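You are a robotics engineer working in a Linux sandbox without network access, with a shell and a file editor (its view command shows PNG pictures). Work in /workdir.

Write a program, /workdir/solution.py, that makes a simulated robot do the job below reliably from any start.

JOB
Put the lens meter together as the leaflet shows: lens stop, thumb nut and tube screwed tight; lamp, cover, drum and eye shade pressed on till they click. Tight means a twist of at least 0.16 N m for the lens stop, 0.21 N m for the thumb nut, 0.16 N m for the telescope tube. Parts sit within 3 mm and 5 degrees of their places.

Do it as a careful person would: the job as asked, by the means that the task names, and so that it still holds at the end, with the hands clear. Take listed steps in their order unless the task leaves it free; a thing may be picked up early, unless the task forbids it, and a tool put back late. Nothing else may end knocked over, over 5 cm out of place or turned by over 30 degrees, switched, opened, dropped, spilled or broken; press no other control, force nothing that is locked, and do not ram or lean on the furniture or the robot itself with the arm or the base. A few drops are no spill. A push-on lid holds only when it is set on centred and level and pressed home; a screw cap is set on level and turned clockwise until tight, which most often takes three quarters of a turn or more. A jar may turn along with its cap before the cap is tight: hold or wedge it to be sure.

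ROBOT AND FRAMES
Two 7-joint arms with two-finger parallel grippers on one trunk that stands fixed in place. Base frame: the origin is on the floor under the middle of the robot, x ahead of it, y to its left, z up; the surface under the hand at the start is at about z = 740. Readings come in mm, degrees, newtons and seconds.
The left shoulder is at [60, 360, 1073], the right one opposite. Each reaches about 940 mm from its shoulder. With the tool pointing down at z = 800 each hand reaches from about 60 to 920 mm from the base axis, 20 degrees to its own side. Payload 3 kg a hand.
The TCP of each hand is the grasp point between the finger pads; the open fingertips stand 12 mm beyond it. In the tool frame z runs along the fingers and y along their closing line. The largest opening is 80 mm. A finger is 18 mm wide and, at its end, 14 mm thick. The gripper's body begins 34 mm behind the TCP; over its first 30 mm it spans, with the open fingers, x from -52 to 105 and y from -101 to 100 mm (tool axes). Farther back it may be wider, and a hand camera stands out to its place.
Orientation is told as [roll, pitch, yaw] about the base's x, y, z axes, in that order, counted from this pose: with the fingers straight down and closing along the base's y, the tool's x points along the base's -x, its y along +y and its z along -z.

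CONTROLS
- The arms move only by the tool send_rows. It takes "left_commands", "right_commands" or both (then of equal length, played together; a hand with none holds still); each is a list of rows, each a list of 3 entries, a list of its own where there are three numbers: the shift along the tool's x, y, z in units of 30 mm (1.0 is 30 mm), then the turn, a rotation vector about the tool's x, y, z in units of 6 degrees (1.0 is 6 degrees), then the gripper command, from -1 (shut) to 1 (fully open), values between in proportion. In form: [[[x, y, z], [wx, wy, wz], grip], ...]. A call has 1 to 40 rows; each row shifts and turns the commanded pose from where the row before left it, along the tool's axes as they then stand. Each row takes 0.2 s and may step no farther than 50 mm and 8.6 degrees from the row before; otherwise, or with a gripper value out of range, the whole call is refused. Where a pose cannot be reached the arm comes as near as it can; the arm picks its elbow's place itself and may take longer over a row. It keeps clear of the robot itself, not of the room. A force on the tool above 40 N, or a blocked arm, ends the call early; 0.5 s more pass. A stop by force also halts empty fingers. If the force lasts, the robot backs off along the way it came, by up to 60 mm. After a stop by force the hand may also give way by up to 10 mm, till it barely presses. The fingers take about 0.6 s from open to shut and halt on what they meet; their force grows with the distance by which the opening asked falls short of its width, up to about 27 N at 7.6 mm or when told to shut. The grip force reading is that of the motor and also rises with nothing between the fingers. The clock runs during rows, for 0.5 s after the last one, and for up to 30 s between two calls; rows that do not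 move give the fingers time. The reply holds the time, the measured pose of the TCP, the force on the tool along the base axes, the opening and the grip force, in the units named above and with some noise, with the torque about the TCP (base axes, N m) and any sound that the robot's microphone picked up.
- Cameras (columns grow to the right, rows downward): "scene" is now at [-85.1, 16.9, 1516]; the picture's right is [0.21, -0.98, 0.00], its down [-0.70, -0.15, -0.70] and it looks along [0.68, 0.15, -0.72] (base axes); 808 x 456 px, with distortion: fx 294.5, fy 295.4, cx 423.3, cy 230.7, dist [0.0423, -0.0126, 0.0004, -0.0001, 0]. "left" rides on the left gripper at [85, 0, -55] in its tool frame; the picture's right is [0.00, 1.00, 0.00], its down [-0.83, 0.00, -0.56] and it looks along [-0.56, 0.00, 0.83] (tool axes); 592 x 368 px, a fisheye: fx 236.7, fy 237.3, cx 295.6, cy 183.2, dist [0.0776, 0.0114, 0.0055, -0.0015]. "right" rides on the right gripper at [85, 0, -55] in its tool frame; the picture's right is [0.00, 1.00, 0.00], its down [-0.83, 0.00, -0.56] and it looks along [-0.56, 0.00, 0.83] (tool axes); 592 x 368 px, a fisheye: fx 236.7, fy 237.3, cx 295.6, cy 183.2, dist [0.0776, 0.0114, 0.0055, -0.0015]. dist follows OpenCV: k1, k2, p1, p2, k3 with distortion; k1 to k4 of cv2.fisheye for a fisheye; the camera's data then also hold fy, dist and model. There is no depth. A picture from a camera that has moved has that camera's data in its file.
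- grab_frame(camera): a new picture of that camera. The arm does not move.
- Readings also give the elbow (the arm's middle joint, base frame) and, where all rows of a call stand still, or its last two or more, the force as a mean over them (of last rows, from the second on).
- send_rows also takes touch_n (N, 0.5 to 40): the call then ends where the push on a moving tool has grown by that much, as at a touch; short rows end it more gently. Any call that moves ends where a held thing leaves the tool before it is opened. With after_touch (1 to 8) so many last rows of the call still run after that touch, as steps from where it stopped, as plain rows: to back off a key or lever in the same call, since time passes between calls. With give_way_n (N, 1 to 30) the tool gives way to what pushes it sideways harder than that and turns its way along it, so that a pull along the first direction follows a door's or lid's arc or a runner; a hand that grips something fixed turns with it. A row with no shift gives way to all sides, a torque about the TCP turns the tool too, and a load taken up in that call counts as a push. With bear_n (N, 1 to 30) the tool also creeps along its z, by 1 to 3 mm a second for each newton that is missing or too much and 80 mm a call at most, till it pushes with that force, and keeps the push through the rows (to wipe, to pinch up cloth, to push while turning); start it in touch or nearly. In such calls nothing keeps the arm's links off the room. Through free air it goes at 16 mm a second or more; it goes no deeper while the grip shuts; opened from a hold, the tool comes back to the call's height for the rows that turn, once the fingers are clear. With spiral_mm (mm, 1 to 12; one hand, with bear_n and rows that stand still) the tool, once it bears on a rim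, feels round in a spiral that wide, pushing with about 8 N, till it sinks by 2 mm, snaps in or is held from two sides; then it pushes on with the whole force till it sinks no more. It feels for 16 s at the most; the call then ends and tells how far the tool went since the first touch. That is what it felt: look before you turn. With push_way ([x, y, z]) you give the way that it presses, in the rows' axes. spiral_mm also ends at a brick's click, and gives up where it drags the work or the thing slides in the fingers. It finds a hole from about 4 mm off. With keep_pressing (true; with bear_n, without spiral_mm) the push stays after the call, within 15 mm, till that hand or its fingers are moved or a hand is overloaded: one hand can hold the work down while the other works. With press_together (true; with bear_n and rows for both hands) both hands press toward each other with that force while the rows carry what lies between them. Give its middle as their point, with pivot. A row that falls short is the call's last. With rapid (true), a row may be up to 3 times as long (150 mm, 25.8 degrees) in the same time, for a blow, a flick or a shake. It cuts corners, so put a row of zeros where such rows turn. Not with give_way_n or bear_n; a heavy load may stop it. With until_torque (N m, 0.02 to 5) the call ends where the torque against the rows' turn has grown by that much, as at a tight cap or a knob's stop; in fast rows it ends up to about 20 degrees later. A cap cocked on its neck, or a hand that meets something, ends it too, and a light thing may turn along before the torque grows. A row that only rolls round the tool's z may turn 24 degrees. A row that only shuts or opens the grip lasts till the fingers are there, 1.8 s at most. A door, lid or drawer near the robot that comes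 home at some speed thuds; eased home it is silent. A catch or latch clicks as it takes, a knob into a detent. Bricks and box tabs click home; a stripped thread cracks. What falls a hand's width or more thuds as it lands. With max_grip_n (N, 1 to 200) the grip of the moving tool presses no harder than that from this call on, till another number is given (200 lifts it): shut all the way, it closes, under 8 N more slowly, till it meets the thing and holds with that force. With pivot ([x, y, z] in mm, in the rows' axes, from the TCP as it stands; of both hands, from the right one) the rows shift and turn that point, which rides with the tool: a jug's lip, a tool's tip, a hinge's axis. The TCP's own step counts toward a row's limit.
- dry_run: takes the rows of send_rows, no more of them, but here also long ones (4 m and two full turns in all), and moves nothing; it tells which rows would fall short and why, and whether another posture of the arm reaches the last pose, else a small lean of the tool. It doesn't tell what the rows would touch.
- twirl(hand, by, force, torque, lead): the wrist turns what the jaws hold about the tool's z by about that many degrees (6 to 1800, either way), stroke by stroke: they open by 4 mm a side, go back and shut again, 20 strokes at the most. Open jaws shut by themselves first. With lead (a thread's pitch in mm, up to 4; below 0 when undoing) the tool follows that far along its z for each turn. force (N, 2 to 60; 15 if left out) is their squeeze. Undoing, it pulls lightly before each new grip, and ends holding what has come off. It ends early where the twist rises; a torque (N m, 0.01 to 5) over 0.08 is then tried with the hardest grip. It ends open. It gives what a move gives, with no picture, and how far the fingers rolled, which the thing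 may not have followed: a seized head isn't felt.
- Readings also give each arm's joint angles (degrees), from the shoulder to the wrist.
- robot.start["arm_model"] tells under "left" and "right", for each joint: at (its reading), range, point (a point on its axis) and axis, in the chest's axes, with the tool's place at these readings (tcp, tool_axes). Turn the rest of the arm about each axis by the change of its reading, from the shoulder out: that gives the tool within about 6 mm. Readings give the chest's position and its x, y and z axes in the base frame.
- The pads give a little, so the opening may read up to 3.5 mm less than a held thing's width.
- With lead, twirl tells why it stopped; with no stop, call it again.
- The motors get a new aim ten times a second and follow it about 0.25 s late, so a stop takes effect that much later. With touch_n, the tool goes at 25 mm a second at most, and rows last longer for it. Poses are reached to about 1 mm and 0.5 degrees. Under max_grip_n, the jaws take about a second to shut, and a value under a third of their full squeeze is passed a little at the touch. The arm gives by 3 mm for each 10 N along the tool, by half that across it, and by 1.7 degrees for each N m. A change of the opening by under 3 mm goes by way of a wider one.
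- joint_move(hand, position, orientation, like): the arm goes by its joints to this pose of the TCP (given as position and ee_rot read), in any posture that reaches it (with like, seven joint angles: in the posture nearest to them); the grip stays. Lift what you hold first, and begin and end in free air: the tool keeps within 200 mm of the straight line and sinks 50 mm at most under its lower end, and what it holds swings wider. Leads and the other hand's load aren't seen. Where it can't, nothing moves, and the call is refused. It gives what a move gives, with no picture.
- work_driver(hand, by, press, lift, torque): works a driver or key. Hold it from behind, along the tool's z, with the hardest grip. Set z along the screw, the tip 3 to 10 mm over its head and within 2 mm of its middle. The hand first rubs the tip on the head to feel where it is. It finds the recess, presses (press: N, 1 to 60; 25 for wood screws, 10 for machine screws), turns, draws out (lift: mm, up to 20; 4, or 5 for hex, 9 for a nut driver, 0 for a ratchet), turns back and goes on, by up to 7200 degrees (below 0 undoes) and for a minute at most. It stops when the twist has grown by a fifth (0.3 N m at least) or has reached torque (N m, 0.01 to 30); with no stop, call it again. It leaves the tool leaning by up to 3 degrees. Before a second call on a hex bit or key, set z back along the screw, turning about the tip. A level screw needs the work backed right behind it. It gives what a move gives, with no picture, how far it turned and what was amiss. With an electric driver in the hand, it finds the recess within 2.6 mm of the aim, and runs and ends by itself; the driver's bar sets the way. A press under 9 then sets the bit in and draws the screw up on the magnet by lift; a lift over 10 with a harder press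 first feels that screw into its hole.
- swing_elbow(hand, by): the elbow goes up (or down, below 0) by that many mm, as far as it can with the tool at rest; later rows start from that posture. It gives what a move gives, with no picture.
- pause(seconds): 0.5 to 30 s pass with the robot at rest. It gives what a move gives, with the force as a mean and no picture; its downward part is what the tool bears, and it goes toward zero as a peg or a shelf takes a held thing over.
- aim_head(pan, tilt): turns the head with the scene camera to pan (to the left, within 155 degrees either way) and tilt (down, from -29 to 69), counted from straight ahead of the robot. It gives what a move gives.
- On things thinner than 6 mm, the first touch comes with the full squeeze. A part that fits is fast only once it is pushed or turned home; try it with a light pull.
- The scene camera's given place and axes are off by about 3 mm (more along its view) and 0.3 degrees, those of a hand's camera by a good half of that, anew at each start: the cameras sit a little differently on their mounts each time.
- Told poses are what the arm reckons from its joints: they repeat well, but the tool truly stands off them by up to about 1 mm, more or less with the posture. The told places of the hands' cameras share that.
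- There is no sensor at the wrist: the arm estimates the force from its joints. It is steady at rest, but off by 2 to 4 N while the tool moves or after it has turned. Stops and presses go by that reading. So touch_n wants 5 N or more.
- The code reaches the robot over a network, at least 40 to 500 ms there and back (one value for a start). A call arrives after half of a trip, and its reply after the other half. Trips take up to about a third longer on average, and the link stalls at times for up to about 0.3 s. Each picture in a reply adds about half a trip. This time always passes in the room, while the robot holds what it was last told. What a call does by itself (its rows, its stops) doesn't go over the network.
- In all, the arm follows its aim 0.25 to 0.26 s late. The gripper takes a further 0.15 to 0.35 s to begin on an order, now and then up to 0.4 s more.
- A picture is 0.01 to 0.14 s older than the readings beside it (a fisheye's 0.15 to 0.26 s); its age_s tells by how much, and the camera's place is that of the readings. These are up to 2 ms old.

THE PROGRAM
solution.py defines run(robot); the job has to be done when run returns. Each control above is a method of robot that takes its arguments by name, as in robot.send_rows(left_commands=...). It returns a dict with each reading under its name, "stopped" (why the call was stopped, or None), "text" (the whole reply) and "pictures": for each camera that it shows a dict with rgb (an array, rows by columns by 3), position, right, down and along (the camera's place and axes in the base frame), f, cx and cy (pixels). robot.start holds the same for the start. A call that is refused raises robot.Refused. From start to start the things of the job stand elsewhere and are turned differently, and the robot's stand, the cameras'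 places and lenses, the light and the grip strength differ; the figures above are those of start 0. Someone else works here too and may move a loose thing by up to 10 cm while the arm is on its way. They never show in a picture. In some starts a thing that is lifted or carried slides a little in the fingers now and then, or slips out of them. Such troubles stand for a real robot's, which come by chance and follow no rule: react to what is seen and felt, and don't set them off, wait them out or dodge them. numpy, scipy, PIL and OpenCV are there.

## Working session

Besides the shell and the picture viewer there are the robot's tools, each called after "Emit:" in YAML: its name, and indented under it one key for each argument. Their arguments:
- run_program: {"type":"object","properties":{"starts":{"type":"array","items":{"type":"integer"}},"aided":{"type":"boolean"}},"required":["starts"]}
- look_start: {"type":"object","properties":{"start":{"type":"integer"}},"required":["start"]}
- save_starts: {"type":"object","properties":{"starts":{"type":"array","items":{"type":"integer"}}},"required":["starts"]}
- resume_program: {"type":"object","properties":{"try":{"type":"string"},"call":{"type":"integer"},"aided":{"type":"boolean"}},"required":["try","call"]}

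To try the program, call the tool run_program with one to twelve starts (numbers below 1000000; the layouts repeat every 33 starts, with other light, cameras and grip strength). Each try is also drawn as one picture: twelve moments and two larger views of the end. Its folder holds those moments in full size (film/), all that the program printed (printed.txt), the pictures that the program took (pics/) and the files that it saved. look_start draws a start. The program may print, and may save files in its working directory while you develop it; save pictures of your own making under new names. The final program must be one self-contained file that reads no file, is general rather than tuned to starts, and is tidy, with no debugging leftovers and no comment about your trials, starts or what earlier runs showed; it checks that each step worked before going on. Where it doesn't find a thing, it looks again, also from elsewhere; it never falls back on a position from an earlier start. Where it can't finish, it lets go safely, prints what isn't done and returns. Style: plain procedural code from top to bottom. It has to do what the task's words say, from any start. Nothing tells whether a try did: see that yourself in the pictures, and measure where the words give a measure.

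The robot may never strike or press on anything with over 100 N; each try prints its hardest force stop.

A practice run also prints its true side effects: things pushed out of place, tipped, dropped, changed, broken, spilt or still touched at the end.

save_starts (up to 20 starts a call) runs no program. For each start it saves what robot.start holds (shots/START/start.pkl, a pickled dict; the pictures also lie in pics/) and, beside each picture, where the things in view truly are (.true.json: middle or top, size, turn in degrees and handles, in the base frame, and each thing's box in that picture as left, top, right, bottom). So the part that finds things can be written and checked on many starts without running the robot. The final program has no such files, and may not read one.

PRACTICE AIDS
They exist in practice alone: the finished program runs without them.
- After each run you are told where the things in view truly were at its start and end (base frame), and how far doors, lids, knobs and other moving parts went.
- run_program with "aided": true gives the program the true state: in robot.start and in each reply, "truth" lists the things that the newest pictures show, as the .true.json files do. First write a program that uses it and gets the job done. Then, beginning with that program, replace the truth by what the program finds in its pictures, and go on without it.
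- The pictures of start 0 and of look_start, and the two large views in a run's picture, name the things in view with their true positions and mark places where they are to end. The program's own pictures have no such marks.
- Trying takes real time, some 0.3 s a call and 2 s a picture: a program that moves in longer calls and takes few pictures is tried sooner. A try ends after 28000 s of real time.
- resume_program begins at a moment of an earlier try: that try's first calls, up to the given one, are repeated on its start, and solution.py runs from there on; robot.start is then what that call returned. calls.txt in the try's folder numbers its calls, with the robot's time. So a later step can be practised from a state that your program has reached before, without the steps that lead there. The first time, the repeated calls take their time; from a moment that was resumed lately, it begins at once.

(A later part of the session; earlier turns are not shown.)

View /workdir/runs/040_start220/film.png

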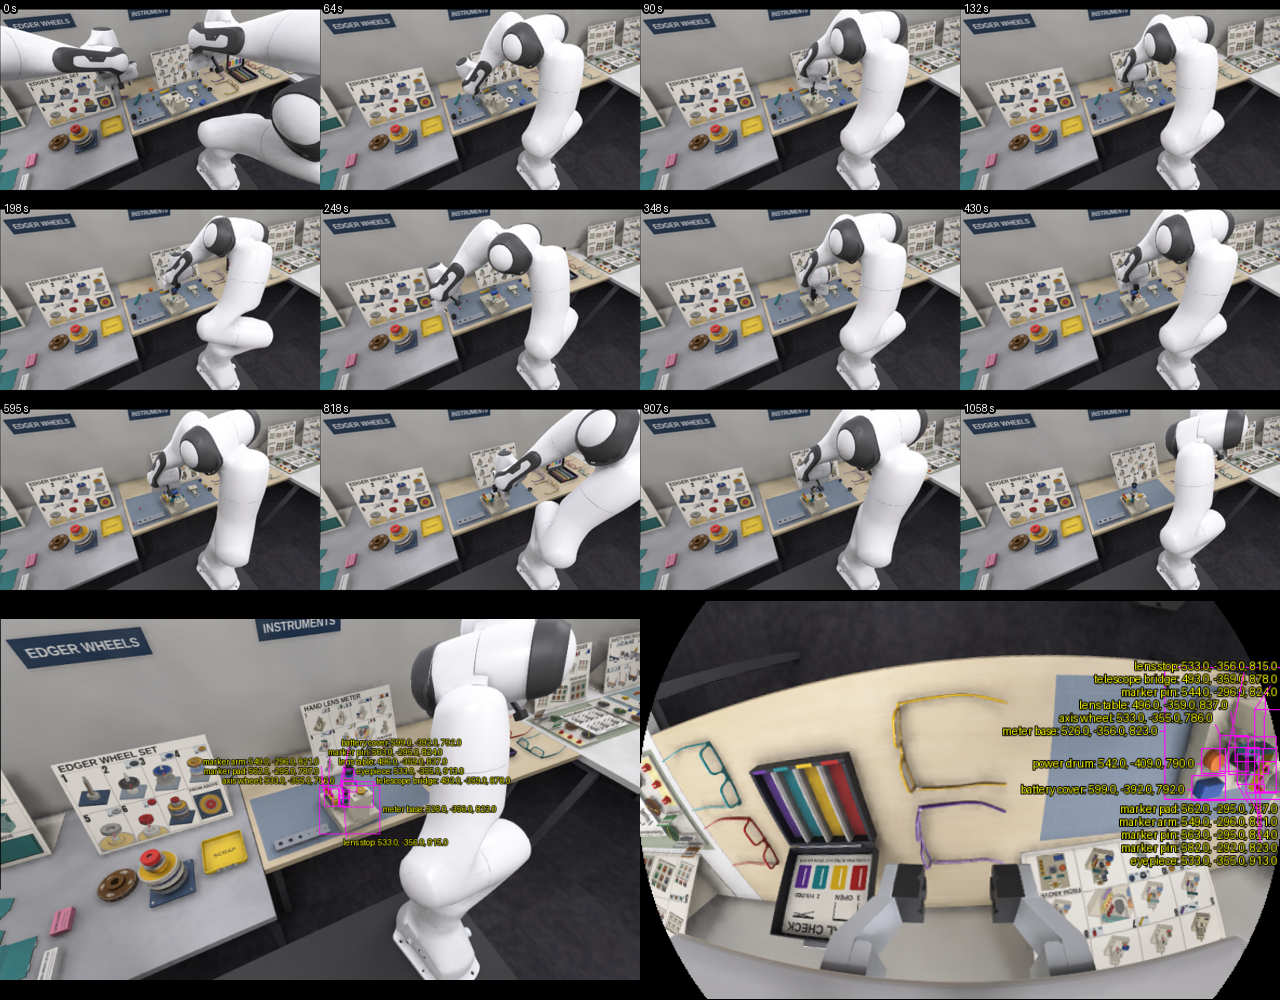

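View /workdir/runs/040_start216/film.png

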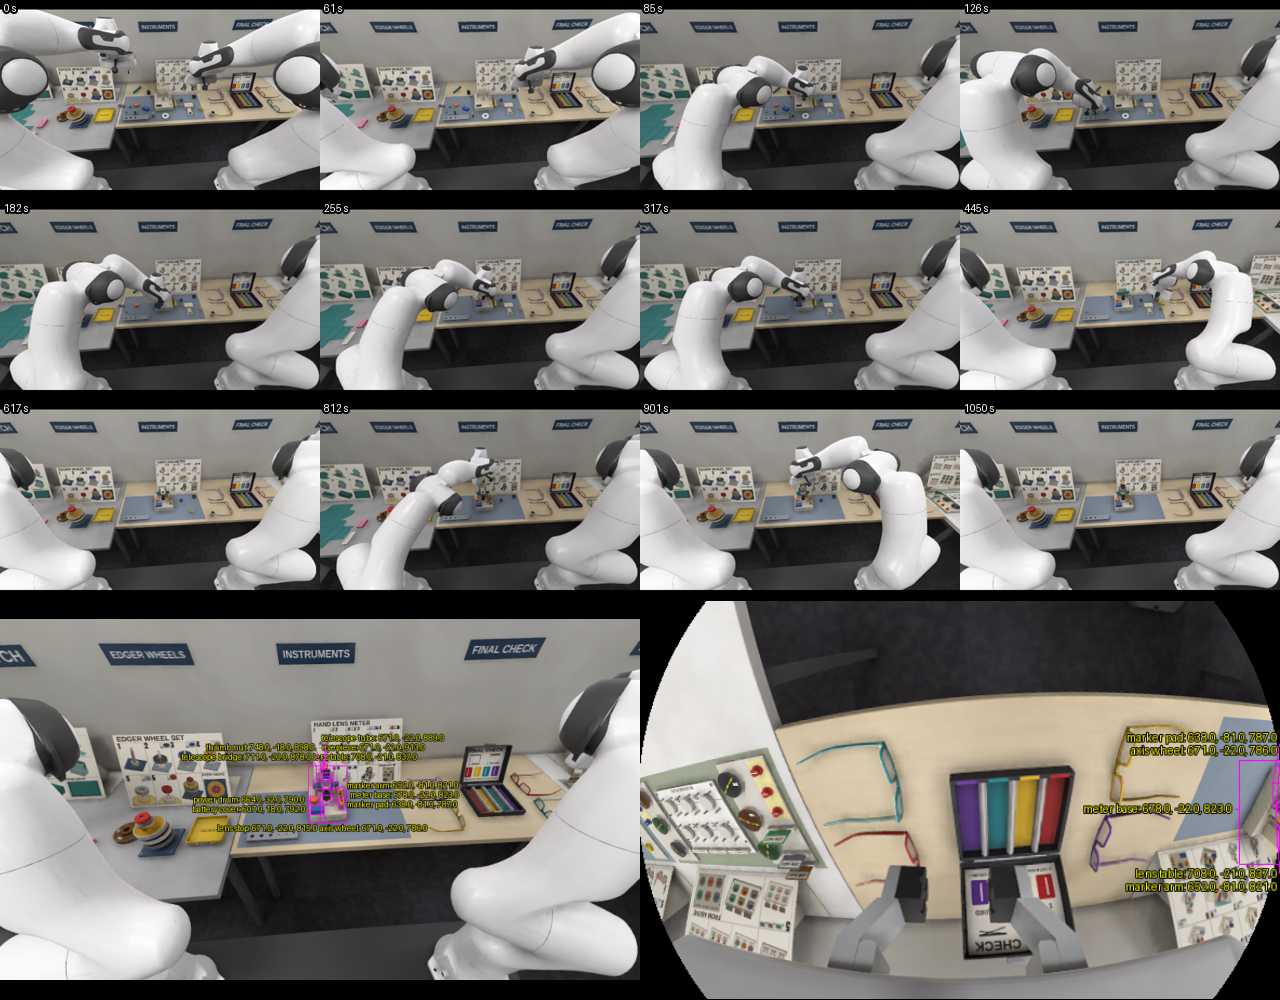

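```bash
cd /workdir && python - <<'E'
import glob,cv2,numpy as np
rows=[]
for d in ['runs/040_start216','runs/040_start220','runs/040_start213']:
    fs=sorted(glob.glob(d+'/pics/*.png'),key=lambda f:int(f.split('/')[-1].split('_')[0]))[-4:]
    ims=[]
    for f in fs:
        im=cv2.imread(f)[::-1,::-1][40:368,130:462].copy(); im=cv2.resize(im,None,fx=1.3,fy=1.3,interpolation=cv2.INTER_CUBIC)
        cv2.putText(im,d.split('/')[-1]+' '+f.split('/')[-1],(4,16),0,0.5,(0,255,255),1); ims.append(im)
    rows.append(np.hstack(ims))
cv2.imwrite('tmp/a.png',np.vstack(rows))
E
for d in runs/040_*; do echo "$d clicks: $(grep -ci click $d/calls.txt)  printed: $(tr '\n' '|' < $d/printed.txt | cut -c1-260)"; done; head -5 runs/040_start220/calls.txt | cut -c1-300; grep -n -i twirl runs/040_start220/calls.txt | cut -c1-260 | head -20
```

```text
runs/040_start210 clicks: 0  printed: Setback: the lamp is not where it was.|All done.|
runs/040_start213 clicks: 0  printed: All done.|
runs/040_start216 clicks: 0  printed: Setback: the nut is not where it was.|All done.|
runs/040_start220 clicks: 0  printed: All done.|
runs/040_start223 clicks: 0  printed: Setback: the wheel is not where it was.|Setback: the pin is not where it was.|All done.|
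runs/040_start228 clicks: 0  printed: Setback: the nut is not where it was.|All done.|
runs/040_start231 clicks: 0  printed: All done.|
runs/040_start232 clicks: 0  printed: Setback: the pin slipped.|All done.|
runs/040_start233 clicks: 0  printed: All done.|
runs/040_start237 clicks: 0  printed: Setback: the table sits askew in the fingers.|Setback: the table slipped.|Setback: the pad slipped.|Setback: the bridge slipped.|Setback: the tube slipped.|Setback: no tube is in sight.|Setback: no tube is in sight.|All done.|
runs/040_start240 clicks: 0  printed: All done.|
runs/040_start242 clicks: 0  printed: All done.|
1 0.5 s dry_run
2 4.5 s send_rows
3 4.7 s dry_run
4 7.2 s send_rows
5 7.3 s grab_frame
```

View /workdir/tmp/a.png

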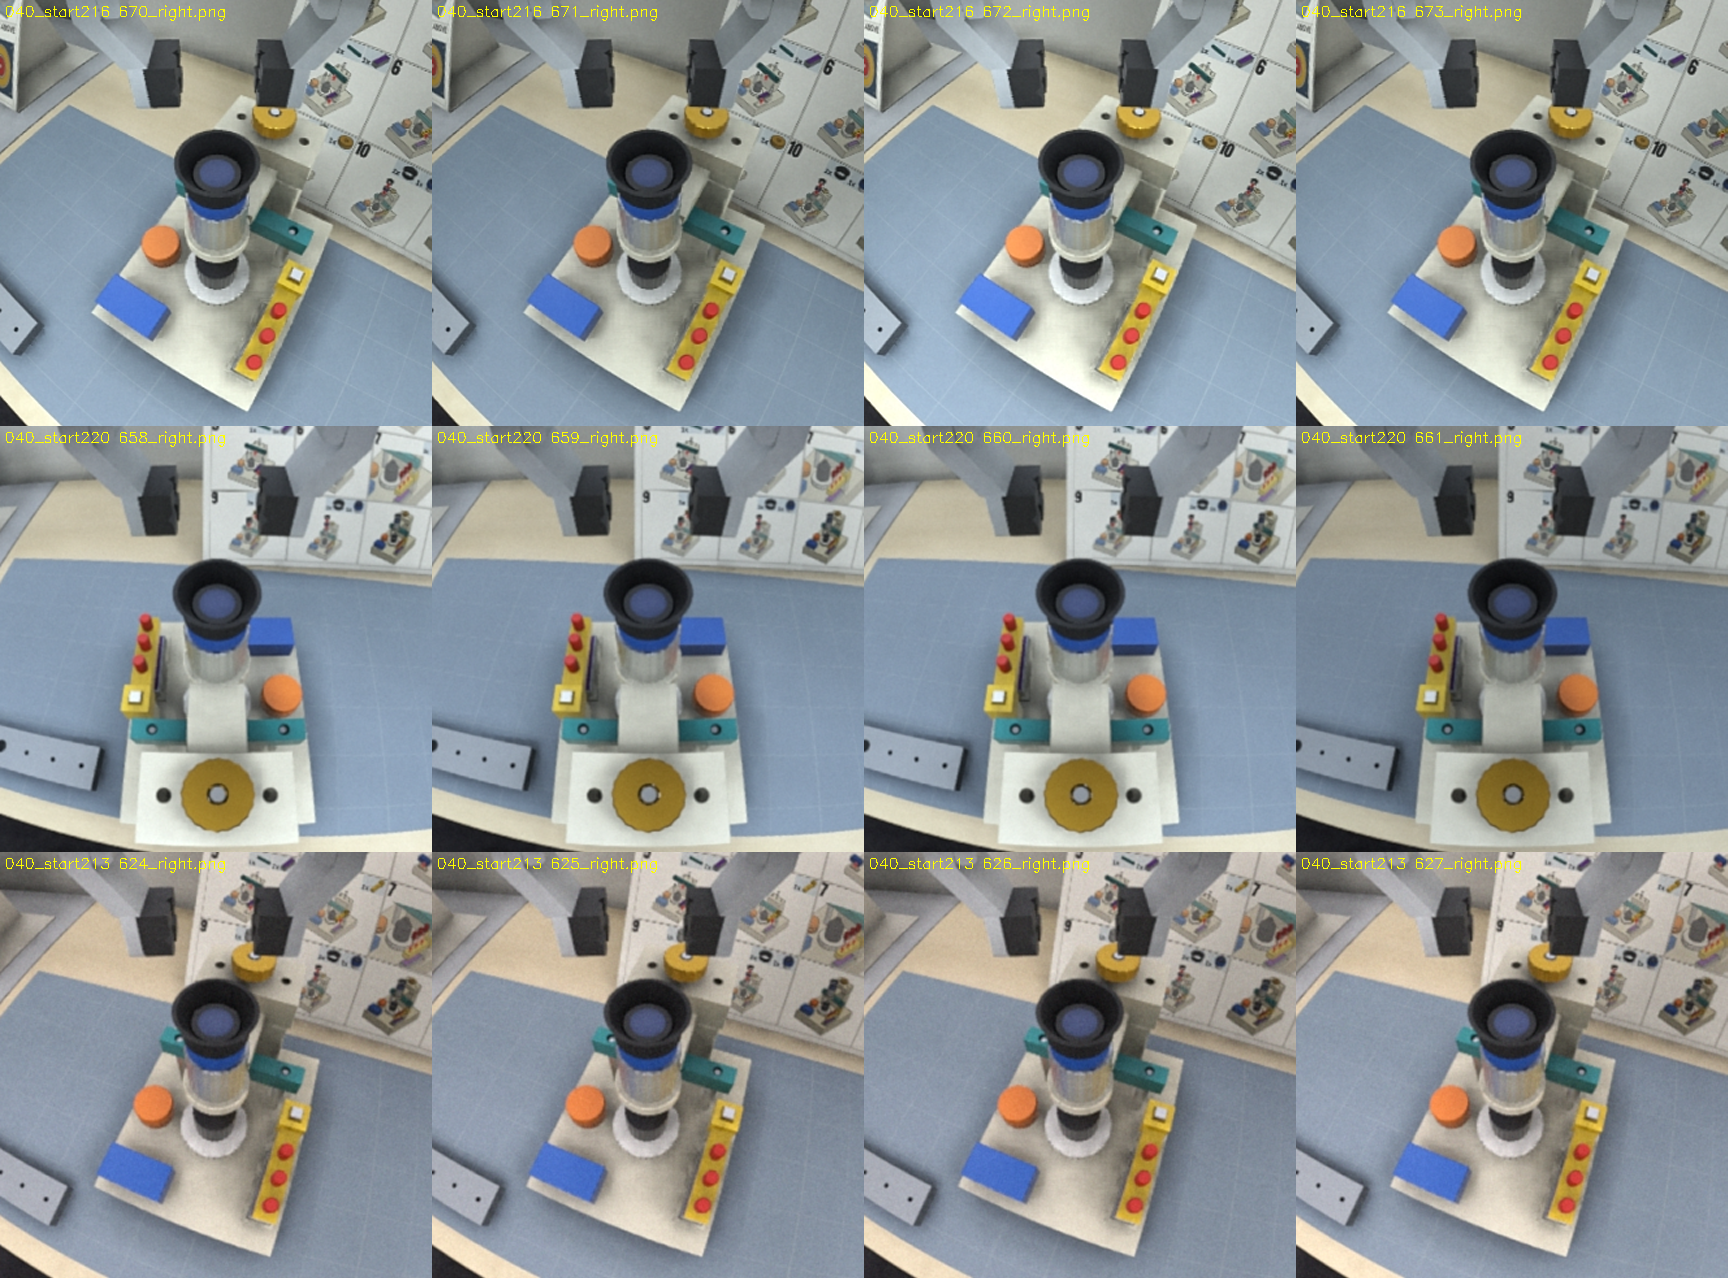

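```bash
cd /workdir && cmp solution.py runs/040_start228/solution.py && echo "identical to the tried file"; grep -nE "^(import|from) " solution.py; echo "--- file access / aids / trial words:"; grep -nEi "\bopen\(|imread|imwrite|pickle|np\.load|np\.save|truth|debug|trial|start [0-9]|earlier run|TODO" solution.py; echo "--- prints:"; grep -n "print(" solution.py; sed -n 1,25p solution.py
```

```text
identical to the tried file
5:import contextlib
6:import itertools
8:import cv2
9:import numpy as np
10:from scipy.spatial import ConvexHull
11:from scipy.spatial.transform import Rotation
--- file access / aids / trial words:
--- prints:
1576:            print(f"Setback: {setback}.")
2159:                print(f"Setback: {setback}.")
2179:        print(f"Stopped: {setback}.")
2184:    print("Not done: " + "; ".join(NOW["undone"] + missing) + "." if NOW["undone"] + missing else "All done.")
"""Put the hand lens meter together as its leaflet shows.

Lengths are in mm and angles in degrees; a pose is a 4 x 4 matrix.
"""
import contextlib
import itertools

import cv2
import numpy as np
from scipy.spatial import ConvexHull
from scipy.spatial.transform import Rotation

# ---------------------------------------------------------------- shapes

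# A solid is (form, x, y, a, b, bottom, top, paint). A "box" is a by b wide and
# a "cone" has radius a below and b above; a "slot" or "bore" is a hollow of such a
# form in the solids just before it.
SHAPES = {
    "mat": [("box", 0, 0, 300, 680, -0.5, 0, "mat")],
    "leaflet": [("box", 1, 0, 2, 421, 0, 297, "cream")],
    "finger pads": [("box", 0.4, side * 44.1, 17.5, 8.2, -5.6, 10, "black") for side in (-1, 1)],
    "base": [
        ("box", 0, 0, 152, 186, 1, 40, "cream"),
        ("box", -43, -69, 47, 23, 40, 43, "black"),
        ("box", 0, 71, 66, 38, 40, 124, "cream"),
```

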